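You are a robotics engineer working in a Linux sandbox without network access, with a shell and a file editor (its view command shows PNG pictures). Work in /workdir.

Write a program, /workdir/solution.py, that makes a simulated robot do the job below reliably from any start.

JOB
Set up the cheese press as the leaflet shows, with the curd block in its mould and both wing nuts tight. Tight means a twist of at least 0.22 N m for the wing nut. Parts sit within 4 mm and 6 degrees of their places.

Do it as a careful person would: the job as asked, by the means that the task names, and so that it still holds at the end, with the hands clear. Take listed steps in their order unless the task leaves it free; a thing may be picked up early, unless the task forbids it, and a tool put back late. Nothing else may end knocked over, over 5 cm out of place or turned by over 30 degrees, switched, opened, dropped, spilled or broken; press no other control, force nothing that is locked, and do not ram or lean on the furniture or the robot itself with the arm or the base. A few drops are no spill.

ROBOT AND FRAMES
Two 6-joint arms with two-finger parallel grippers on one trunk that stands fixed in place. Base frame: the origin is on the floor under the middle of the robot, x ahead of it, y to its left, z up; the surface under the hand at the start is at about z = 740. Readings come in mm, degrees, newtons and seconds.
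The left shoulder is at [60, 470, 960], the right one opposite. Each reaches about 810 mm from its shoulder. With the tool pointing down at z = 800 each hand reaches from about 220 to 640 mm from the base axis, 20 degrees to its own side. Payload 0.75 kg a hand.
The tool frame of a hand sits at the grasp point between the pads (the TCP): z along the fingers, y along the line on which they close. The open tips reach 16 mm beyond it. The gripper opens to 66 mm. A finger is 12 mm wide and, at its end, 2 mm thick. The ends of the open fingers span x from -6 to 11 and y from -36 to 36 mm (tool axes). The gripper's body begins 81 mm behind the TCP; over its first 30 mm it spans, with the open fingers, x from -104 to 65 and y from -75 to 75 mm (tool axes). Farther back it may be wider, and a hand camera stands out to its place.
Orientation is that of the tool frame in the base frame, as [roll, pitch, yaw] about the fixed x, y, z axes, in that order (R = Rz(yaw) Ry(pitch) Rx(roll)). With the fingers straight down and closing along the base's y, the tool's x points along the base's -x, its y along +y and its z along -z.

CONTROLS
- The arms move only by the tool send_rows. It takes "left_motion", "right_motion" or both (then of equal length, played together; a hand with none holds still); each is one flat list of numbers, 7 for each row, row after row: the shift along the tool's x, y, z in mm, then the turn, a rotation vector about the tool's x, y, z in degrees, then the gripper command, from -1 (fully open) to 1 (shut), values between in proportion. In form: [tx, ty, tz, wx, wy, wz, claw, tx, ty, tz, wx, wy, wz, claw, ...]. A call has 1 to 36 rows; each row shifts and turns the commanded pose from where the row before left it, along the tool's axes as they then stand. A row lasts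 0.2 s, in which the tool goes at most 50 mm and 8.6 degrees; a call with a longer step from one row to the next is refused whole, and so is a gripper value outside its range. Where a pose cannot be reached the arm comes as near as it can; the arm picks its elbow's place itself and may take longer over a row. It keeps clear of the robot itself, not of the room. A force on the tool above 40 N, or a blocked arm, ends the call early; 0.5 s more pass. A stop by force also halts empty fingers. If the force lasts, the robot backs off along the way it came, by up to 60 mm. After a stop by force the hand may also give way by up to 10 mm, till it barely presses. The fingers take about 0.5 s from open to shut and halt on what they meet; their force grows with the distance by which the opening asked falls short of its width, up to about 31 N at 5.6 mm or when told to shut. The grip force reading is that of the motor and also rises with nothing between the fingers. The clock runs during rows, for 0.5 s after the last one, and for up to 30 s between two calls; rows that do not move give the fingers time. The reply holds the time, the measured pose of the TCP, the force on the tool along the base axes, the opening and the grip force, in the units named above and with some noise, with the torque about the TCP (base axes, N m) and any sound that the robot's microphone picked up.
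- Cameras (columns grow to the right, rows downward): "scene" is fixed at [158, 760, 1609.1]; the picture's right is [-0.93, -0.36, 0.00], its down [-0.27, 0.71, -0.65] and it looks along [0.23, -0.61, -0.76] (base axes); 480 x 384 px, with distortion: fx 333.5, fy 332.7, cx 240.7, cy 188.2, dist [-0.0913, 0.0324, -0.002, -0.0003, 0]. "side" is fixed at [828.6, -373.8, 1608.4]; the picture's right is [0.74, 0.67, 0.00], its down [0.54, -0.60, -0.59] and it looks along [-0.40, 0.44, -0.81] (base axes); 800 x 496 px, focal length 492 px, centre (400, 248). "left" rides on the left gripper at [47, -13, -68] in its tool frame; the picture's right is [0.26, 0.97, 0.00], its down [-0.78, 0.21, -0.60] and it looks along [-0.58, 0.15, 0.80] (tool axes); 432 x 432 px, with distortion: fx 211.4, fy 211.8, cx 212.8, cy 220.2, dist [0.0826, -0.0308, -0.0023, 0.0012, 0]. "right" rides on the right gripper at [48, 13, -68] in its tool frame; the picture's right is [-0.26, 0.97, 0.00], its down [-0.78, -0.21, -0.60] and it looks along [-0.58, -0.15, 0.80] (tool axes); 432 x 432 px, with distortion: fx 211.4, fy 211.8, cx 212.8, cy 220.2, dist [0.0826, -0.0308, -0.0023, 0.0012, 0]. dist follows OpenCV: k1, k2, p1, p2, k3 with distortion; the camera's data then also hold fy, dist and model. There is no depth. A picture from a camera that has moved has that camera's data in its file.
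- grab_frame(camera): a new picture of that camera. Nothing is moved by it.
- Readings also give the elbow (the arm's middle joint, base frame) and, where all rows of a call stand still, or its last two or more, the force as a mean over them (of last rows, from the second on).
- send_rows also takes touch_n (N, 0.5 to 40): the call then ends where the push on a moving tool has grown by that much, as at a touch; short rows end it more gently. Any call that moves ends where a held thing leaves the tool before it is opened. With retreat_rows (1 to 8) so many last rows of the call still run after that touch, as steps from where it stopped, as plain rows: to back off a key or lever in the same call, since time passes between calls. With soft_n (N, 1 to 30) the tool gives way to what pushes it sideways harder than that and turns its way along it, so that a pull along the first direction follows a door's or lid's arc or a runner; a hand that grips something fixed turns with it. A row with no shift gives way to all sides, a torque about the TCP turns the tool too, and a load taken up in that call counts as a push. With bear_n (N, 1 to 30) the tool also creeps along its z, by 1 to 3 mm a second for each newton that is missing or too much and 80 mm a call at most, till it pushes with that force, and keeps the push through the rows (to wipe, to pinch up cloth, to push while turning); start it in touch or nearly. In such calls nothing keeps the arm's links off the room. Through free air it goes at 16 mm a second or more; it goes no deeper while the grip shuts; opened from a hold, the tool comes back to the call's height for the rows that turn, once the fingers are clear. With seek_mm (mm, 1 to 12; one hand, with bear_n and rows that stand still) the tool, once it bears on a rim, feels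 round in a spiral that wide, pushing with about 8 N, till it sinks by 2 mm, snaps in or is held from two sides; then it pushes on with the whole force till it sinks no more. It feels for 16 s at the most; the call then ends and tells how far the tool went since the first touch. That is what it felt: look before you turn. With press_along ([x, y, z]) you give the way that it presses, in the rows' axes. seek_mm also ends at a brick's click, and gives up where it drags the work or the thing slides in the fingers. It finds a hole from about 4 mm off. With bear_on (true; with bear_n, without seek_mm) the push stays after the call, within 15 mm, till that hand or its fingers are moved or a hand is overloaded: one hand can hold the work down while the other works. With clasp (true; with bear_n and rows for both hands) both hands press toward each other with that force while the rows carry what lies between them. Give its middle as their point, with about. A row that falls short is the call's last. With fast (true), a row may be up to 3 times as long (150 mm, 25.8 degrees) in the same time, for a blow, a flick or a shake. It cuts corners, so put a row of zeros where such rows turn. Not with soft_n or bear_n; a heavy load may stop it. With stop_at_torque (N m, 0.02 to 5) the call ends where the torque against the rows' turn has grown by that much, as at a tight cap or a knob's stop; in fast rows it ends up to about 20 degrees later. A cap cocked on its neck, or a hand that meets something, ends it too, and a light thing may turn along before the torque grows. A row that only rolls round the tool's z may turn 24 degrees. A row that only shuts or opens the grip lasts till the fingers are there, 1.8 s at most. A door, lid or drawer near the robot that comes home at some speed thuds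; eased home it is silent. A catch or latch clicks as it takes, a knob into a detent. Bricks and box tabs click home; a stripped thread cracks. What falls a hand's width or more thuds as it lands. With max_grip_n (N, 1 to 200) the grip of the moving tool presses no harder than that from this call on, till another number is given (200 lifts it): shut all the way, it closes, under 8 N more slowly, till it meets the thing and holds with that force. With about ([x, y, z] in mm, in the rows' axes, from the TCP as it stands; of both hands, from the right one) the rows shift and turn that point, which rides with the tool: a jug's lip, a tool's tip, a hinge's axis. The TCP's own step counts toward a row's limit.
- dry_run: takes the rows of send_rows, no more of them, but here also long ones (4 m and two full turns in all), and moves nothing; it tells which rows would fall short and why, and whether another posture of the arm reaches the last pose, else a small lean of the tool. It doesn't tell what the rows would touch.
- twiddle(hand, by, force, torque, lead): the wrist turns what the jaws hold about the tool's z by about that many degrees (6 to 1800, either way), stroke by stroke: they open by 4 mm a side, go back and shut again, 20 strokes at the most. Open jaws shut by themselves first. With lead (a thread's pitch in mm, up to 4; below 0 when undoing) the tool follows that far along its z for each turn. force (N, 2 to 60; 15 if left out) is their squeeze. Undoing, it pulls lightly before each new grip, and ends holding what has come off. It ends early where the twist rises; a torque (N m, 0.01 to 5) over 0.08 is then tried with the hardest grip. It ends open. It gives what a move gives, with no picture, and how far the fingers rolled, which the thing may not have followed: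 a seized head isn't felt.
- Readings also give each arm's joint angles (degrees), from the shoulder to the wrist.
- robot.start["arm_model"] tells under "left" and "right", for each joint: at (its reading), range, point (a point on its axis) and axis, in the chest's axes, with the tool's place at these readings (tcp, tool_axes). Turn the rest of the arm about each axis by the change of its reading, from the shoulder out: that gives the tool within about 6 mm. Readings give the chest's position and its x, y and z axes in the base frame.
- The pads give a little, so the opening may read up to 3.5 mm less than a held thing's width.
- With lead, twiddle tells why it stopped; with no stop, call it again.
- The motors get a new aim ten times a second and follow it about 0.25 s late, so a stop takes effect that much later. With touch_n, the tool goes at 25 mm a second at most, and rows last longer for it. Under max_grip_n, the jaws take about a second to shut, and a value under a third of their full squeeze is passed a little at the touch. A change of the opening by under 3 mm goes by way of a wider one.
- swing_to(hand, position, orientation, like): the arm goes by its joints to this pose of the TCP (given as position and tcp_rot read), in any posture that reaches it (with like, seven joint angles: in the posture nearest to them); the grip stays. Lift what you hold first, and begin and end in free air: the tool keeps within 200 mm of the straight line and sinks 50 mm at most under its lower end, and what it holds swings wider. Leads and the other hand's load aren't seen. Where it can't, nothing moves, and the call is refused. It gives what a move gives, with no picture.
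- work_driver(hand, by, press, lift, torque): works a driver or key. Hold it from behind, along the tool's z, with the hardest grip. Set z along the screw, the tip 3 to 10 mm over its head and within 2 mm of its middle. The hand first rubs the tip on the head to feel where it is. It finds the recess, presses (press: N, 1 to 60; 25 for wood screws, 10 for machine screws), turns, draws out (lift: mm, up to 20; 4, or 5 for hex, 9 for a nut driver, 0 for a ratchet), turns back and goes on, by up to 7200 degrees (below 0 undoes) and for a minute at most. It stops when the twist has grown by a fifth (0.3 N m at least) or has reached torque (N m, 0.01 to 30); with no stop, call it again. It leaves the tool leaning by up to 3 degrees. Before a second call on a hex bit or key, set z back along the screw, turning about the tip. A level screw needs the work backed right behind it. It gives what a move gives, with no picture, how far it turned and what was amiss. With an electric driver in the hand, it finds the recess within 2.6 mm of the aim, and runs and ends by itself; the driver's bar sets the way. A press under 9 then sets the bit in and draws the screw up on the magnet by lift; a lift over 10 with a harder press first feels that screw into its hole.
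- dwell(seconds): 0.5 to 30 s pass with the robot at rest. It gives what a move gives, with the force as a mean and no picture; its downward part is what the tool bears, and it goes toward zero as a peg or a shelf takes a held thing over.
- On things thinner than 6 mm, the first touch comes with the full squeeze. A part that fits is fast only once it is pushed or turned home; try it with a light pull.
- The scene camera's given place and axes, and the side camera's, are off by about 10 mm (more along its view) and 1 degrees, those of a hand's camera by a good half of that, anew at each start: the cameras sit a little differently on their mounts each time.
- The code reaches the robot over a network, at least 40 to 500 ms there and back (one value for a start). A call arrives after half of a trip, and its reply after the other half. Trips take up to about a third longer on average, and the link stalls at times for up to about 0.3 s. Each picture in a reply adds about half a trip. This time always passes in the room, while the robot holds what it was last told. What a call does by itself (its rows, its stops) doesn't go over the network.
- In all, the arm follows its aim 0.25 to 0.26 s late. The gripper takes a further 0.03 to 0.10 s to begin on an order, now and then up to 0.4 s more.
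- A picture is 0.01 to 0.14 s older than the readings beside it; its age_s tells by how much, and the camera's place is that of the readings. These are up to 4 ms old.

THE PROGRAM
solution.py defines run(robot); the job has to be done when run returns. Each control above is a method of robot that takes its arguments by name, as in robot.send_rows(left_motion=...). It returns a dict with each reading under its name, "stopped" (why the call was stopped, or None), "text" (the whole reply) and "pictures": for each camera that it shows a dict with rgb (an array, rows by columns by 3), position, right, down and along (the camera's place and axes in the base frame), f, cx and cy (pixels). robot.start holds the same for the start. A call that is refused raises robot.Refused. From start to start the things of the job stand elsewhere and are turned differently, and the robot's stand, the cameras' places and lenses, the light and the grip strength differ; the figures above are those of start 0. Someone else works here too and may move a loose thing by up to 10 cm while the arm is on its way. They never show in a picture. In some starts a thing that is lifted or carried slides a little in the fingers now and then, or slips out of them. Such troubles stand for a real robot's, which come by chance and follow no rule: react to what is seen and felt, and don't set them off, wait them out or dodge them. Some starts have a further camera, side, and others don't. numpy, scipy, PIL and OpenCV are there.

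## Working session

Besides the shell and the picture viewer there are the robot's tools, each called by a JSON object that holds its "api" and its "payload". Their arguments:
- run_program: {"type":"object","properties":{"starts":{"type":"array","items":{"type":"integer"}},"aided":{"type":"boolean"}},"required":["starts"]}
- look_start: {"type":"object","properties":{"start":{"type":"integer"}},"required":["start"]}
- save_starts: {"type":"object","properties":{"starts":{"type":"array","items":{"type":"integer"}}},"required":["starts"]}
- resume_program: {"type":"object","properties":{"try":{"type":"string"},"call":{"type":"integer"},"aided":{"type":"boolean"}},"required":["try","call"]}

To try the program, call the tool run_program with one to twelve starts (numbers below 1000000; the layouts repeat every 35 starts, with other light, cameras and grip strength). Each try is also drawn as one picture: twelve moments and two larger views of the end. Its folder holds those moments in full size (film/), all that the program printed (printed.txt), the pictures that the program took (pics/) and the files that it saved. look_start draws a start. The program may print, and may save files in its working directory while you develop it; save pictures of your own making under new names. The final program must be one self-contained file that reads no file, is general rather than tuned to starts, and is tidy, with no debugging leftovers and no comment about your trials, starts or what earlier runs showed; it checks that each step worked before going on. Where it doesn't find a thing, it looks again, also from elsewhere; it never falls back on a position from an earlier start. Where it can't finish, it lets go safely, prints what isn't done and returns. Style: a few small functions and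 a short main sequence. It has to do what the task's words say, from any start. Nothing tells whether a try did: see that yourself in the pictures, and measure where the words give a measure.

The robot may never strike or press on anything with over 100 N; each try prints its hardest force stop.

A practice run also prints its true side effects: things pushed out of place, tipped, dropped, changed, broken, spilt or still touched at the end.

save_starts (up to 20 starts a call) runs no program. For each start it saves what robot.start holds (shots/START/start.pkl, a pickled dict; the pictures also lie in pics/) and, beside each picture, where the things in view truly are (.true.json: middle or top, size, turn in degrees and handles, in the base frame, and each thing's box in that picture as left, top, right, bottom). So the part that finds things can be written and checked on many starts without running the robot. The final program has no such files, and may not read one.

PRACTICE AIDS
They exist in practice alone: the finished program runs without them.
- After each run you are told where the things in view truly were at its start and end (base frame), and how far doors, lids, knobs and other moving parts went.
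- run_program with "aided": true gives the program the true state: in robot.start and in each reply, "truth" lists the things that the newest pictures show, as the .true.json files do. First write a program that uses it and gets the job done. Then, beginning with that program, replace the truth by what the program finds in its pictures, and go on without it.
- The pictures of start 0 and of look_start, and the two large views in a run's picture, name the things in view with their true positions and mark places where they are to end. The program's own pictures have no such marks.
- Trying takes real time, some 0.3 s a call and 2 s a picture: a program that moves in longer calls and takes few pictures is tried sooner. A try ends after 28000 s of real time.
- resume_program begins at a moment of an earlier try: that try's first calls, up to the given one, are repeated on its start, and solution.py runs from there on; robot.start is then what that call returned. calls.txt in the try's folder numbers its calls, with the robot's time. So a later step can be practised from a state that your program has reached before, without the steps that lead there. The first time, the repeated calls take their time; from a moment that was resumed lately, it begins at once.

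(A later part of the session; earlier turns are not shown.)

{"api": "run_program", "payload": {"starts": [0,4,7,13,18,20,26,32], "aided": true}}

```text
start 0: the simulator could not run this start; take another

start 4: the simulator could not run this start; take another

start 7: the program ran to its end; ended at 971 s after 531 calls; force stops 0; side effects: none; picture: runs/021_start7/film.png
truly, at the start (base frame, mm): press base middle [496.0, 85.0, 827.0], turned -94.0 degrees; drain grid middle [534.0, 346.0, 746.0], turned 164.0 degrees; cheese mould middle [395.0, 318.0, 765.0], turned 28.0 degrees; curd block middle [536.0, 288.0, 768.0], turned 30.0 degrees; press block middle [530.0, -289.0, 760.0], turned 14.0 degrees; cross bar middle [705.0, -195.0, 749.0], turned 91.0 degrees; spacer sleeve middle [408.0, -87.0, 750.0], turned 23.0 degrees; spacer sleeve middle [462.0, -164.0, 750.0], turned 89.0 degrees; wing nut middle [346.0, 199.0, 752.0], turned -3.0 degrees; wing nut middle [395.0, -190.0, 752.0], turned 66.0 degrees; curd board middle [470.0, 470.0, 746.0], turned -90.0 degrees; leaflet middle [720.0, 193.0, 873.0], turned -86.0 degrees
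truly, at the end (base frame, mm): press base middle [342.0, -58.0, 827.0], turned -57.0 degrees; drain grid middle [342.0, -58.0, 781.0], turned 123.0 degrees; cheese mould middle [342.0, -57.0, 812.0], turned -57.0 degrees; curd block middle [342.0, -59.0, 807.0], turned -58.0 degrees; press block middle [342.0, -55.0, 847.0], turned 123.0 degrees; cross bar middle [342.0, -57.0, 876.0], turned -57.0 degrees; spacer sleeve middle [294.0, 16.0, 895.0], turned -73.0 degrees; spacer sleeve middle [389.0, -133.0, 895.0], turned 127.0 degrees; wing nut middle [346.0, 199.0, 752.0], turned -3.0 degrees; wing nut middle [333.0, -138.0, 783.0], turned -65.0 degrees; curd board middle [470.0, 470.0, 746.0], turned -90.0 degrees
Trying again: the sleeve is not where it was.
Trying again: the arm was held up.
Trying again: the arm was held up.
Trying again: the arm was held up.
Trying again: the arm was held up.
Trying again: the arm was held up.
Trying again: the arm was held up.
Trying again: the arm was held up.
Trying again: the arm was held up.
Trying again: the arm was held up.
Trying again: the arm was held up.
Trying again: the arm was held up.
Trying again: the arm was held up.
Trying again: the arm was held up.
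Trying again: the arm was held up.
Trying again: the arm was held up.
Trying again: the arm was held up.
Gave up: it went wrong too often. Not done: screw on the right nut, screw on the left nut, tighten the left nut, tighten the right nut, check the left nut.

start 13: the program ran to its end; ended at 920 s after 603 calls; force stops 0; side effects: none; picture: runs/021_start13/film.png
truly, at the start (base frame, mm): press base middle [498.0, 38.0, 827.0], turned -94.0 degrees; drain grid middle [541.0, 289.0, 746.0], turned -92.0 degrees; cheese mould middle [377.0, 225.0, 765.0], turned 167.0 degrees; curd block middle [605.0, 453.0, 772.0], turned 17.0 degrees; press block middle [344.0, -20.0, 760.0], turned -141.0 degrees; cross bar middle [589.0, -257.0, 749.0], turned 91.0 degrees; spacer sleeve middle [516.0, -163.0, 750.0], turned 148.0 degrees; spacer sleeve middle [447.0, -237.0, 750.0], turned -140.0 degrees; wing nut middle [677.0, -204.0, 752.0], turned 119.0 degrees; wing nut middle [630.0, 50.0, 752.0], turned -101.0 degrees
truly, at the end (base frame, mm): press base middle [338.0, -49.0, 827.0], turned -51.0 degrees; drain grid middle [338.0, -49.0, 781.0], turned 129.0 degrees; cheese mould middle [339.0, -48.0, 812.0], turned -51.0 degrees; curd block middle [338.0, -46.0, 807.0], turned -51.0 degrees; press block middle [340.0, -47.0, 847.0], turned -51.0 degrees; cross bar middle [339.0, -49.0, 876.0], turned 128.0 degrees; spacer sleeve middle [283.0, 20.0, 895.0], turned -143.0 degrees; spacer sleeve middle [392.0, -117.0, 895.0], turned 84.0 degrees; wing nut middle [677.0, -204.0, 752.0], turned 119.0 degrees; wing nut middle [393.0, -117.0, 918.0], turned -72.0 degrees; curd board middle [555.0, 438.0, 746.0], turned -85.0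 degrees
Trying again: the nut is not where it was.
Trying again: the nut is not where it was.
Trying again: the nut is not where it was.
Trying again: the nut is not where it was.
Trying again: the nut is not where it was.
Trying again: the nut is not where it was.
Trying again: the nut is not where it was.
Trying again: the nut is not where it was.
Trying again: the nut is not where it was.
Trying again: the nut is not where it was.
Trying again: the nut is not where it was.
Trying again: the nut is not where it was.
Trying again: the nut is not where it was.
Trying again: the nut is not where it was.
Trying again: the nut is not where it was.
Trying again: the nut is not where it was.
Gave up: it went wrong too often. Not done: screw on the left nut, tighten the left nut, tighten the right nut, check the left nut.

start 18: the program ran to its end; ended at 1304 s after 792 calls; force stops 0; side effects: none; picture: runs/021_start18/film.png
truly, at the start (base frame, mm): press base middle [407.0, -52.0, 827.0], turned -121.0 degrees; drain grid middle [651.0, 237.0, 746.0], turned 84.0 degrees; cheese mould middle [446.0, 168.0, 765.0], turned -143.0 degrees; curd block middle [641.0, 159.0, 766.0], turned 164.0 degrees; press block middle [642.0, -100.0, 760.0], turned -71.0 degrees; cross bar middle [674.0, -432.0, 749.0], turned -47.0 degrees; spacer sleeve middle [410.0, -337.0, 750.0], turned 49.0 degrees; spacer sleeve middle [300.0, -298.0, 750.0], turned -94.0 degrees; wing nut middle [367.0, -245.0, 752.0], turned 47.0 degrees; wing nut middle [478.0, -295.0, 752.0], turned 175.0 degrees
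truly, at the end (base frame, mm): press base middle [333.0, -54.0, 827.0], turned -55.0 degrees; drain grid middle [333.0, -54.0, 781.0], turned 124.0 degrees; cheese mould middle [334.0, -54.0, 812.0], turned 125.0 degrees; curd block middle [332.0, -53.0, 807.0], turned -55.0 degrees; press block middle [334.0, -54.0, 847.0], turned 125.0 degrees; cross bar middle [332.0, -54.0, 876.0], turned -55.0 degrees; spacer sleeve middle [382.0, -126.0, 895.0], turned -118.0 degrees; spacer sleeve middle [282.0, 18.0, 895.0], turned -46.0 degrees; wing nut middle [332.0, -26.0, 897.0], turned -117.0 degrees; wing nut middle [383.0, -127.0, 918.0], turned 102.0 degrees; curd board middle [500.0, 331.0, 746.0], turned -92.0 degrees
Trying again: the mould was not caught.
Trying again: the nut is not where it was.
Trying again: the nut is not on its rod.
Trying again: the nut is not where it was.
Trying again: the nut is not where it was.
Trying again: the nut is not where it was.
Trying again: the nut is not where it was.
Trying again: the nut is not where it was.
Trying again: the nut is not where it was.
Trying again: the nut is not where it was.
Trying again: the nut is not where it was.
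Trying again: the nut is not where it was.
Trying again: the nut is not where it was.
Trying again: the nut is not where it was.
Trying again: the nut is not where it was.
Trying again: the nut is not where it was.
Trying again: the nut is not where it was.
Gave up: it went wrong too often. Not done: screw on the left nut, tighten the left nut, tighten the right nut, check the left nut.

start 20: the program ran to its end; ended at 1407 s after 856 calls; force stops 0; side effects: none; picture: runs/021_start20/film.png
truly, at the start (base frame, mm): press base middle [521.0, 40.0, 827.0], turned -86.0 degrees; drain grid middle [589.0, 241.0, 746.0], turned 168.0 degrees; cheese mould middle [317.0, 120.0, 765.0], turned -46.0 degrees; curd block middle [519.0, 403.0, 772.0], turned 10.0 degrees; press block middle [640.0, -294.0, 760.0], turned 121.0 degrees; cross bar middle [501.0, -152.0, 749.0], turned -165.0 degrees; spacer sleeve middle [402.0, -320.0, 750.0], turned 96.0 degrees; spacer sleeve middle [361.0, -326.0, 750.0], turned 170.0 degrees; wing nut middle [260.0, -134.0, 752.0], turned 56.0 degrees; wing nut middle [369.0, 6.0, 752.0], turned 8.0 degrees; curd board middle [560.0, 387.0, 746.0], turned -102.0 degrees
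truly, at the end (base frame, mm): press base middle [335.0, -51.0, 827.0], turned -56.0 degrees; drain grid middle [335.0, -52.0, 781.0], turned 124.0 degrees; cheese mould middle [335.0, -50.0, 812.0], turned -56.0 degrees; curd block middle [337.0, -48.0, 807.0], turned -56.0 degrees; press block middle [337.0, -50.0, 847.0], turned 124.0 degrees; cross bar middle [335.0, -51.0, 876.0], turned -55.0 degrees; spacer sleeve middle [285.0, 22.0, 894.0], turned 164.0 degrees; spacer sleeve middle [384.0, -123.0, 896.0], turned -122.0 degrees; wing nut middle [384.0, -123.0, 918.0], turned 47.0 degrees; wing nut middle [285.0, 22.0, 916.0], turned -131.0 degrees; curd board middle [560.0, 387.0, 746.0], turned -102.0 degrees
Trying again: the block is not where it was.
Trying again: the block is not where it was.
Trying again: the nut was not caught by its hub.
Trying again: the nut was not caught by its hub.
The press is set up.

start 26: the program did not end by itself; ended at 513 s after 326 calls; force stops 0; side effects: none; picture: runs/021_start26/film.png
truly, at the start (base frame, mm): press base middle [519.0, 45.0, 827.0], turned -78.0 degrees; drain grid middle [607.0, 298.0, 746.0], turned 101.0 degrees; cheese mould middle [481.0, 293.0, 765.0], turned 92.0 degrees; curd block middle [514.0, 522.0, 767.0], turned -69.0 degrees; press block middle [379.0, -344.0, 760.0], turned -154.0 degrees; cross bar middle [656.0, -272.0, 749.0], turned 114.0 degrees; spacer sleeve middle [434.0, -199.0, 750.0], turned -135.0 degrees; spacer sleeve middle [494.0, -174.0, 750.0], turned 164.0 degrees; wing nut middle [335.0, 92.0, 752.0], turned -19.0 degrees; wing nut middle [687.0, 108.0, 752.0], turned 110.0 degrees; curd board middle [468.0, 445.0, 746.0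], turned -106.0 degrees
truly, at the end (base frame, mm): press base middle [345.0, -43.0, 827.0], turned -52.0 degrees; drain grid middle [346.0, -42.0, 781.0], turned 128.0 degrees; cheese mould middle [347.0, -43.0, 812.0], turned -52.0 degrees; curd block middle [349.0, -44.0, 807.0], turned 129.0 degrees; press block middle [348.0, -42.0, 847.0], turned -51.0 degrees; cross bar middle [656.0, -272.0, 749.0], turned 114.0 degrees; spacer sleeve middle [434.0, -199.0, 750.0], turned -135.0 degrees; spacer sleeve middle [494.0, -174.0, 750.0], turned 164.0 degrees; wing nut middle [336.0, 231.0, 752.0], turned 138.0 degrees; wing nut middle [687.0, 108.0, 752.0], turned 110.0 degrees; curd board middle [468.0, 445.0, 746.0], turned -106.0 degrees
Trying again: the nut is not where it was.
Trying again: the fingers do not get round the mould.
Trying again: the bar is not where it was.
Trying again: the bar is not where it was.
Trying again: the bar is not where it was.
Trying again: the bar is not where it was.
Trying again: the bar is not where it was.
Trying again: the bar is not where it was.
Trying again: the bar is not where it was.
Trying again: the bar is not where it was.
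Trying again: the bar is not where it was.
Trying again: the bar is not where it was.
Trying again: the bar is not where it was.
Trying again: the bar is not where it was.

start 32: the program ran to its end; ended at 1014 s after 610 calls; force stops 0; side effects: none; picture: runs/021_start32/film.png
truly, at the start (base frame, mm): press base middle [388.0, -29.0, 827.0], turned 145.0 degrees; drain grid middle [577.0, 202.0, 746.0], turned 7.0 degrees; cheese mould middle [438.0, 176.0, 765.0], turned -32.0 degrees; curd block middle [502.0, 339.0, 765.0], turned 92.0 degrees; press block middle [299.0, -360.0, 760.0], turned -39.0 degrees; cross bar middle [744.0, -323.0, 749.0], turned 167.0 degrees; spacer sleeve middle [528.0, -312.0, 750.0], turned -105.0 degrees; spacer sleeve middle [595.0, -294.0, 750.0], turned -144.0 degrees; wing nut middle [546.0, -392.0, 752.0], turned -170.0 degrees; wing nut middle [485.0, -205.0, 752.0], turned -75.0 degrees
truly, at the end (base frame, mm): press base middle [333.0, -52.0, 827.0], turned 128.0 degrees; drain grid middle [332.0, -53.0, 781.0], turned -52.0 degrees; cheese mould middle [333.0, -51.0, 812.0], turned -52.0 degrees; curd block middle [334.0, -48.0, 807.0], turned -52.0 degrees; press block middle [333.0, -50.0, 847.0], turned -52.0 degrees; cross bar middle [333.0, -52.0, 876.0], turned -52.0 degrees; spacer sleeve middle [387.0, -121.0, 895.0], turned -65.0 degrees; spacer sleeve middle [279.0, 17.0, 895.0], turned -71.0 degrees; wing nut middle [388.0, -121.0, 924.0], turned 10.0 degrees; wing nut middle [371.0, -105.0, 897.0], turned 27.0 degrees
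Trying again: the part has left the fingers.
Trying again: the nut has shifted in the fingers.
Gave up: there is no room for the nut. Not done: screw on the right nut, screw on the left nut, tighten the left nut, tighten the right nut, check the left nut.
```

```bash
cd /workdir; wc -l src/* dev/*; ls runs | tail -30
```

```text
    75 src/a_geometry.py
   115 src/b_shapes.py
   204 src/c_view.py
   190 src/d_arm.py
   105 src/e_scene.py
   178 src/f_plan.py
   436 src/g_work.py
    23 dev/basefit.pkl
    19 dev/basefit2.pkl
     3 dev/build.sh
    15 dev/c1.py
     5 dev/c2.py
    12 dev/c3.py
    10 dev/crop.py
    53 dev/d_arm0.py
    30 dev/dv.py
    16 dev/e1.py
    17 dev/e2.py
    22 dev/e3.py
     6 dev/e4.py
    14 dev/e5.py
    13 dev/e6.py
    18 dev/e7.py
    13 dev/ed.py
     6 dev/g1.py
    13 dev/g2.py
    12 dev/g3.py
    33 dev/kin0.py
    30 dev/lib0.py
     5 dev/mm.sh
    18 dev/mock0.py
    56 dev/mock1.py
    12 dev/montage.py
   100 dev/mount.pkl
    25 dev/mount2.pkl
   148 dev/obs0.pkl
    46 dev/p1.py
    10 dev/pics.py
     6 dev/sv12.pkl
     4 dev/sv16.pkl
     4 dev/sv18.pkl
     2 dev/sv19.pkl
     5 dev/sv20.pkl
     4 dev/sv29.pkl
     1 dev/sv4.pkl
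     6 dev/sv7.pkl
    26 dev/t1.py
    23 dev/t2.py
    18 dev/t3.py
    27 dev/t4.py
    28 dev/t5.py
    34 dev/t6.py
    34 dev/t7.py
    29 dev/t8.py
    14 dev/truth.py
    14 dev/u1.py
    16 dev/u2.py
    25 dev/u3.py
    26 dev/u4.py
   146 dev/vis0.py
    10 dev/vw.py
    91 dev/x_common.py
  2699 total
006_start0
008_start12
008_start16
008_start18
008_start19
008_start20
008_start29
008_start4
008_start7
009_start16
010_start0
011_start0
012_start0
013_start0
014_start0
015_start0
015_start4
016_start0
017_start0
018_start0
019_start0
020_start0
021_start0
021_start13
021_start18
021_start20
021_start26
021_start32
021_start4
021_start7
```

```bash
cd /workdir; cat src/g_work.py
```

```text
# ---------------------------------------------------------------- the work

LOOKOUTS = ((290, 450, 15, 0), (300, 220, 0, -10), (280, 40, -10, 0), (420, 60, -45, 10), (460, 200, 0, 0), (480, 400, -15, -10))
LATTICE = [np.array((x, y * side)) for side in (-1, 1) for y in (90, 270, 450) for x in (660, 490, 320)]
COUNTS = {kind: 1 + (kind in ("sleeve", "nut")) for kind in COLOURS}
NEAR, HELD = (6, 6, 0.7, 0.7, 0.7, 5), (3, 0.4, 3, 0.7, 5, 0.7)
STANDING, SEATED, THREADED = (3, 3, 2, 0.5, 0.5, 1.5), (3, 3, 3, 2, 2, 2), (1.5, 1.5, 1, 0.2, 0.2, 10)
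PITCH, TIGHT = 1.25, 0.34


class Bench:
    def __init__(self, robot):
        self.robot, self.parts = robot, []
        self.arms = [Arm(robot, side) for side in ("left", "right")]
        self.busy = self.arms[0]

    def use(self, arm):
        if arm is not self.busy:
            self.busy.park()
        self.busy = arm
        return arm

    def nearer(self, spot):
        return min(self.arms, key=lambda arm: norm(arm.shoulder[:2] - spot))

    def loose(self, *kinds):
        return [part for part in self.parts if part.kind in kinds and part.seat is None]

    @property
    def base(self):
        return self.loose("base")[0]

    def is_stationed(self, tolerance):
        return min(norm(ends - rods(STATION), axis=1).max() for ends in permutations(rods(self.base.pose))) < tolerance

    def place(self, part, pose):
        """Notes where a part is; what is seated goes with the base."""
        part.pose = min((pose @ yaw for yaw in symmetries(part.kind)), key=lambda pose: norm(pose - part.pose))
        for other in self.parts:
            if other.seat is not None:
                other.pose = self.base.pose @ other.seat

    # ------------------------------------------------------------ looking

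    def peer(self, spot, swing=0):
        """A picture of a spot on the table, from cruising height."""
        arm = self.use(self.nearer(spot))
        bearing, distance = arm.bearing(spot), norm(spot - arm.shoulder[:2])
        radius = np.clip(distance - 90, 260, 520)
        lean = np.clip((distance - radius - 90) / 6, -25, 15)
        arm.travel(arm.above(flat(*arm.shoulder[:2], bearing - swing / 4) @ shift(radius) @ turn("z", swing) @ downward(lean)))
        return arm.look()

    def refit(self, view, part, spread=NEAR):
        """Corrects a part's pose by a picture. False if it does not show where it should."""
        spread = np.maximum(spread, (0, 0, 4, 6, 6, 0)) if part.kind == "curd" else spread
        found = sight(view, part.kind, part.pose, spread, solids(self.parts, part))
        if found.quality < 0.25 or found.share < 0.08:
            return False
        self.place(part, found.pose)
        return True

    def relocate(self, part):
        """Looks for a part where it was believed to be, then round about, then all over the table."""
        views = [self.peer(part.spot)]
        if self.refit(views[0], part, LEVEL):
            return
        known = [other for other in self.parts if other is not part and (other.seat is None or part.kind != "base")]
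        for spot, swing in [(part.spot, 40), (part.spot, -40)] + [(spot, swing) for swing in (0, 35) for spot in LATTICE]:
            views.append(self.peer(spot, swing))
            for found in find(views[-2:], part.kind, known):
                return self.place(part, found.pose)
        raise Stuck(f"the {part.kind} cannot be found")

    def inspect(self, arm, part):
        """Measures how the part lies in the hand, where it may have slid or swung, and returns the picture."""
        view, believed = arm.look(), arm.pose @ inv(part.hold)
        pads = arm.pose @ shift(3, 0, 8)
        starts = [shift(z=-slide) @ pads @ turn("y", swing) @ inv(pads) @ believed
                  for slide in np.arange(-3, part.shape.corners[:, 2].max() / 2.5 + 3, 3) for swing in (0, 7, -7, 15, -15)]
        found = max((view.fit(part.shape, start, HELD) for start in starts),
                    key=lambda found: found.quality - norm(untwist(inv(believed) @ found.pose)) / 200)
        part.pose, part.hold = found.pose, inv(found.pose) @ arm.pose
        if found.quality < 0.3 or norm(untwist(inv(believed) @ found.pose)[3:]) > 12:
            raise Mishap(f"the {part.kind} has shifted in the fingers")
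        return view

    # ------------------------------------------------------------ handling

    def pick(self, part, way):
        """Takes a part as planned, after a close look."""
        arm, part.pose = self.use(way.arm), way.source
        arm.opening = way.opening
        arm.travel(way.source @ way.approach @ BACK)
        part.doubtful = not self.refit(arm.look(), part)
        tool = part.pose @ way.approach
        if part.doubtful or norm(part.spot - way.source[:2, 3]) > 10 or arm.slack(tool) < 0:
            raise Mishap(f"the {part.kind} is not where it was")
        part.doubtful = True
        arm.move(tool @ shift(z=-27))
        arm.trim(tool @ shift(z=-27), 1.5)
        arm.move(tool @ shift(z=-8), 6)
        if arm.sink(tool) > 4.5:
            raise Mishap(f"the fingers do not get round the {part.kind}")
        arm.ease()
        hold = way.hold @ shift(*(inv(tool) @ arm.pose)[:3, 3] * (1, 0, 1))
        arm.grip(0, max_grip_n=12 if part.kind == "curd" else 200)
        least = max(min(way.width, FITS[part.kind].width) - 5, 1.5)
        if not least < arm.width < way.width + 3:
            arm.grip(way.opening)
            raise Mishap(f"the {part.kind} was not caught")
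        part.hold, arm.least_width = hold, least
        arm.lift(30, 12)

    def carry(self, arm, part, goal):
        """Takes the tool to the goal low over the table, and higher where something is in the way."""
        others = solids(self.parts, part) + [PLATFORM]

        def clear(tool):
            pose = tool @ inv(part.hold)
            return (apply(pose, part.shape.corners)[:, 2].min() > TABLE + 25 and gap(hand(loosened(part.kind)), tool, others) > 16
                    and min(gap(part.shape, shift(z=-slide) @ pose, others) for slide in (0, 22)) > 16)

        change = arm.solve(goal) - arm.joints
        path = [arm.true_pose(arm.joints + k * change) for k in np.linspace(0, 1, 2 + int(max(abs(change) / (3, 5, 5, 8, 8, 8))))]
        heights = [next((z for z in np.arange(tool[2, 3], CRUISE, 12) if clear(arm.above(tool, z))), CRUISE) for tool in path]
        path = [arm.above(tool, max(heights[max(i - 1, 0):i + 3])) for i, tool in enumerate(path)]
        arm.follow(line(arm.pose, path[0], 25) + path[1:] + line(path[-1], goal, 25))

    def let_go(self, arm, part):
        part.pose, part.hold, arm.least_width = arm.pose @ inv(part.hold), None, -math.inf
        arm.ease()
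        arm.grip(min(arm.width + 11, OPEN), max_grip_n=200)
        arm.lift(55)

    def put_down(self, arm, part, goal):
        self.carry(arm, part, shift(z=30) @ goal @ part.hold)
        arm.sink(shift(z=-3) @ goal @ part.hold)
        self.let_go(arm, part)
        part.pose = flat(*part.spot, heading(part.pose[:, 0]))
        part.doubtful = not self.refit(arm.look(), part)

    def recover(self):
        """After a mishap: sets down what the hand still holds, and looks for whatever may have moved."""
        arm = self.busy
        for part in self.parts:
            if part.hold is not None and arm.least_width > -math.inf:
                arm.lift(40)
                held = Carry(0, arm, hold=part.hold, opening=loosened(part.kind))
                way = plan_landing([held], part, held, solids(self.parts, part), [])
                if not way:
                    raise Stuck(f"there is no room for the {part.kind}")
                self.put_down(arm, part, way.goal)
            elif part.hold is not None:
                fallen = arm.pose @ inv(part.hold)
                part.pose, part.hold = flat(*fallen[:2, 3], heading(fallen[:, 0])), None
                arm.grip(OPEN, max_grip_n=200)
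        for part in self.parts:
            if part.doubtful:
                self.relocate(part)
                part.doubtful = False

    def insert(self, arm, part, seat):
        """Lowers the held part to its seat on the base. Where it catches, tries again a little to the side."""
        fit = FITS[part.kind]
        height = rise = fit.entry - fit.seat

        def tool(z, aside=(0, 0)):
            pose = shift(*aside, z) @ self.base.pose @ seat @ part.hold
            if arm.slack(pose) < -3:
                raise Mishap(f"the {part.kind} cannot reach its seat in this grip")
            return pose

        self.carry(arm, part, tool(rise + 40))
        self.base.doubtful, seen = True, self.refit(self.inspect(arm, part), self.base, STANDING)
        for attempt in range(16):
            aside = apply(turn("z", 137 * attempt), (0.6 * attempt ** 0.5, 0, 0))[:2]
            if height > rise - 6:
                arm.move(tool(rise + 16), 10)
                if not (seen := self.refit(self.inspect(arm, part), self.base, STANDING) or seen):
                    raise Mishap("the base is not where it was")
                arm.settle(tool(rise + 4, aside))
            else:
                arm.move(tool(height + 4, 2 * aside), free=False)
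            depth = rise + 10 - apply(part.hold, fingers(0)[0])[:, 2].min() if part.kind == "curd" else fit.drop
            height = depth - 1 + arm.sink(tool(depth - 1, aside))
            if height < depth + 4 and (part.kind != "nut" or self.start_thread(arm, part)):
                self.base.doubtful = False
                return
        raise Mishap(f"the {part.kind} does not go in")

    def is_seated(self, view, part, seat):
        self.refit(view, self.base, STANDING)
        goal = self.base.pose @ seat
        found = max((sight(view, part.kind, shift(z=z) @ goal, SEATED, solids(self.parts, part)) for z in (0, 6, 12)),
                    key=lambda found: found.quality)
        self.check = found.quality, found.share, untwist(inv(goal) @ found.pose)
        return True

    def start_thread(self, arm, nut):
        """Turns the nut on the rod's end under light pressure. True if it then holds against a pull."""
        start, nut.turned = upright(arm.pose @ inv(nut.hold)), 165 - arm.joints[5]
        arm.follow([start @ shift(z=-4 - PITCH * angle / 360) @ turn("z", -angle) @ nut.hold
                    for angle in np.linspace(0, nut.turned, 36)[1:]], free=False)
        level = arm.pose
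        arm.move(shift(z=7) @ level, free=False)
        held = arm.pose[2, 3] - level[2, 3] < 3.5
        arm.move(level, free=False)
        return held

    def regrip(self, arm, nut):
        """Takes a fresh grip on a threaded nut, on its axis and with half a turn of the wrist ahead."""
        def grasp():
            return min((nut.pose @ yaw @ shift(z=12) @ downward() @ shift(z=-8) for yaw in symmetries("nut")),
                       key=lambda pose: abs(arm.solve(pose)[5] + 80))

        self.use(arm).grip(OPEN)
        if norm((grasp() - arm.pose)[:3, 3]) > 15:
            arm.travel(grasp() @ shift(z=-35))
            self.sight_nut(arm.look(), nut)
        tool = grasp()
        arm.roll(arm.solve(tool)[5] - arm.goal[5], pace=22)
        if abs(arm.pose[2, 3] - tool[2, 3]) > 1.5 or norm((arm.pose - tool)[:2, 3]) > 2:
            arm.move(shift(z=7) @ tool, 10)
            arm.sink(shift(z=-0.5) @ tool)
        arm.trim(tool, 0.6)
        arm.grip(0)
        if not 13 < arm.width < 19.5:
            arm.grip(OPEN)
            arm.lift(35)
            raise Mishap("the nut was not caught by its hub")

    def sight_nut(self, view, nut):
        found = max((sight(view, "nut", nut.pose @ turn("z", yaw), THREADED, solids(self.parts, nut)) for yaw in range(-75, 91, 15)),
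                    key=lambda found: found.quality)
        if found.quality < 0.15:
            nut.seat, nut.doubtful = None, True
            raise Mishap("the nut is not on its rod")
        nut.pose = upright(found.pose)
        nut.seat = inv(self.base.pose) @ nut.pose

    def stroke(self, arm, nut, angle, **options):
        """Turns the gripped nut. Half a turn also shows where its axis is."""
        before, made = arm.pose, arm.roll(angle, **options)
        spot = (before + arm.pose)[:2, 3] / 2 if made > 150 else nut.spot
        nut.pose = flat(*spot, heading(nut.pose[:, 0]) - made, nut.pose[2, 3] - PITCH * made / 360)
        nut.seat, nut.turned = inv(self.base.pose) @ nut.pose, nut.turned + made

    def tow(self, tow):
        """Pinches a rod and draws the base along."""
        arm, base = self.use(tow.arm), self.base
        arm.opening = 40
        arm.travel(shift(z=85) @ tow.tools[0])
        base.doubtful, seen = True, self.refit(arm.look(), base)
        slip = min(rods(base.pose) - rods(tow.track[0])[0], key=norm)
        if not seen or norm(slip) > 12:
            raise Mishap("the base is not where it was")
        tools = [shift(*slip * k) @ tool for k, tool in zip(np.linspace(1, 0, len(tow.tools)), tow.tools)]
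        arm.settle(tools[0], 1.5)
        arm.grip(0)
        lead = np.zeros(3)
        for tool in tools[1:] + tools[-1:] * 2:
            if not 4 < arm.width < 11 or arm.slack(shift(*lead) @ tool) < 0 or not arm.follow([shift(*lead) @ tool], free=False):
                break
            lead += 0.6 * (tool[:3, 3] - arm.pose[:3, 3])
            lead *= min(1, 70 / (norm(lead) + 1e-9))
        arm.ease()
        self.place(base, tow.track[np.argmin([norm(tool[:3, 3] - arm.pose[:3, 3]) for tool in tools])])
        arm.grip(40)
        arm.lift(85)

    def draw_near(self, part):
        """Hooks a far part with the shut fingers and slides it toward the arm."""
        plan = plan_pull(self.arms, part, solids(self.parts, part))
        if not plan:
            raise Stuck(f"the {part.kind} is out of reach")
        _, arm, start, end = plan
        self.use(arm).opening, planned = 40, part.spot
        arm.travel(shift(z=60) @ start)
        part.doubtful, seen = True, self.refit(arm.look(), part)
        if not seen or norm(part.spot - planned) > 10:
            raise Mishap(f"the {part.kind} is not where it was")
        arm.grip(0)
        level = shift(z=max(arm.sink(start) - 4, 0))
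        arm.follow(line(level @ start, level @ end, 8), free=False)
        part.pose = shift(*(end - start)[:2, 3] * 0.6) @ part.pose
        arm.lift(50)
        arm.grip(OPEN)

    def move_aside(self, part, side=1, taboo=()):
        """Sets a part down in a free place from where it can be seated. False if no hand can take it."""
        taker = plan_taker(self.arms, part, self.base.pose if self.is_stationed(25) else STATION, side)
        way = plan_shift(self.arms, part, taker, solids(self.parts, part), [(SHAPES["base"], STATION), *taboo])
        if way:
            self.pick(part, way)
            self.put_down(way.arm, part, way.goal)
        return bool(way)

    def make_accessible(self, part, side):
        """Moves the part to a handier place, or a neighbour out of the way of the fingers, or draws the part nearer."""
        neighbours = [other for other in self.loose(*FITS) if other is not part and gap(part.shape, part.pose, solids([other])) < 45]
        crowded = next(pickups(self.arms, part, solids(set(self.parts) - {part, *neighbours})), None)
        if not (self.move_aside(part, side) or crowded and any(map(self.move_aside, neighbours))):
            self.draw_near(part)

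    # ------------------------------------------------------------ steps, each true once it is done

    def survey(self):
        """Finds the parts, and with their help the arms' joint offsets."""
        views = []
        self.arms[1].park()
        for arm, (x, y, yaw, lean) in product(self.arms, LOOKOUTS):
            self.use(arm).travel(flat(x, y * arm.sign, yaw * arm.sign, CRUISE + 5) @ downward(lean))
            views.append(arm.look())
        for kinds, spread in ((("leaflet", "base", "bar", "mould", "board", "grid", "block"), ROUGH), (COUNTS, LEVEL)):
            self.parts = []
            for kind in kinds:
                self.parts += find(views, kind, self.parts, COUNTS[kind], spread)
            calibrate(self.arms, self.parts)
            for view in views:
                view.pose = view.arm.true_pose(view.joints) @ view.arm.mount
        for kind in ("base", "bar", "mould", "block", "curd", "sleeve", "nut"):
            while len(self.loose(kind)) < COUNTS[kind]:
                self.parts.append(Part(kind, flat(560, 300 if kind in ("mould", "curd") else -300, 0)))
                self.relocate(self.parts[-1])
        return True

    def uncover_grid(self):
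        """Takes the curd off the grid, where it may lie and even hide it."""
        curd = self.loose("curd")[0]
        if not self.loose("grid"):
            self.parts.append(Part("grid", flat(*curd.spot, heading(curd.pose[:, 0]))))
        grid = self.loose("grid")[0]
        if gap(curd.shape, curd.pose, solids([grid])) > 4:
            return True
        if not self.move_aside(curd):
            self.draw_near(curd)
        grid.doubtful = True

    def fetch_base(self):
        """Brings the base to where the hands can stand upright over both rods."""
        if self.is_stationed(13):
            return True
        tow, track, blocking = plan_tows(self.arms, self.base, [part for part in self.parts if part is not self.base and part.seat is None])
        if not any(self.move_aside(part, taboo=track) for part in blocking):
            self.tow(tow)
            for part in blocking:
                part.doubtful = True

    def seated(self, kind, side=0):
        return next((part for part in self.parts if part.kind == kind and part.seat is not None
                     and side * (part.spot - self.base.spot)[1] >= 0), None)

    def install(self, kind, side=0):
        if self.seated(kind, side):
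            return True
        if not self.is_stationed(25) and not self.fetch_base():
            return False
        seat = seat_on(self.base.pose, kind, side)
        ways = [(plan_seating(self.arms, part, seat, solids(self.parts, part)), part) for part in self.loose(kind)]
        way, part = min(ways, key=lambda pair: pair[0].cost if pair[0] else 100 + norm(pair[1].spot - seat[:2, 3]))
        if not way:
            return self.make_accessible(part, side)
        arm, seat = way.arm, inv(self.base.pose) @ way.goal
        self.pick(part, way)
        self.insert(arm, part, seat)
        if kind == "nut":
            seat, part.arm = inv(self.base.pose) @ upright(arm.pose @ inv(part.hold)), arm
        self.let_go(arm, part)
        if kind == "nut" or self.is_seated(arm.look(), part, seat):
            part.seat, part.pose, part.doubtful = seat, self.base.pose @ seat, False

    def run_down(self, side, angle):
        """Spins a nut on until it has made that angle or begins to bear."""
        if not self.install("nut", side):
            return False
        nut = self.seated("nut", side)
        while nut.turned < angle:
            self.regrip(nut.arm, nut)
            self.stroke(nut.arm, nut, min(180, 170 - nut.arm.joints[5], angle + 5 - nut.turned), pace=14 if nut.turned < 1500 else 6, stop_at_torque=0.14)
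            if nut.arm.reply["stopped"] and nut.turned > 1400:
                break
        nut.arm.grip(OPEN)
        return True

    def tighten(self, side):
        nut = self.seated("nut", side)
        arm, start = nut.arm, nut.turned
        while nut.turned < start + 1500:
            self.regrip(arm, nut)
            while arm.joints[5] < 110:
                self.stroke(arm, nut, 6, pace=3)
                if arm.reply[arm.side + "_wrist_torque"][2] > TIGHT:
                    arm.roll(arm.joints[5] - arm.goal[5])
                    arm.grip(OPEN)
                    arm.lift(40)
                    return True
        raise Stuck("the nut does not get tight")

    def persist(self, step, *arguments):
        for _ in range(16):
            try:
                self.recover()
                if step(*arguments):
                    return
            except Mishap as mishap:
                print(f"Trying again: {mishap}.")
        raise Stuck("it went wrong too often")

    def withdraw(self):
        """Sets down what is held and takes the hands clear."""
        for part in self.parts:
            part.doubtful = False
        for action in (self.recover, lambda: self.busy.grip(OPEN, max_grip_n=200), self.busy.park):
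            with suppress(Exception):
                action()


def run(robot):
    bench = Bench(robot)
    steps = [("find the parts", bench.survey), ("uncover the grid", bench.uncover_grid), ("place the base", bench.fetch_base)]
    steps += [(f"fit the {kind}", bench.install, kind) for kind in ("grid", "mould", "curd", "block", "bar")]
    steps += [("fit the right sleeve", bench.install, "sleeve", -1), ("fit the left sleeve", bench.install, "sleeve", 1),
              ("screw on the right nut", bench.run_down, -1, 1900), ("screw on the left nut", bench.run_down, 1, 3000),
              ("tighten the left nut", bench.tighten, 1), ("tighten the right nut", bench.tighten, -1),
              ("check the left nut", bench.tighten, 1)]
    try:
        while steps:
            bench.persist(*steps[0][1:])
            steps.pop(0)
        print("The press is set up.")
    except Exception as reason:
        print(f"Gave up: {reason}. Not done: {', '.join(step[0] for step in steps)}.")
    finally:
        bench.withdraw()
```

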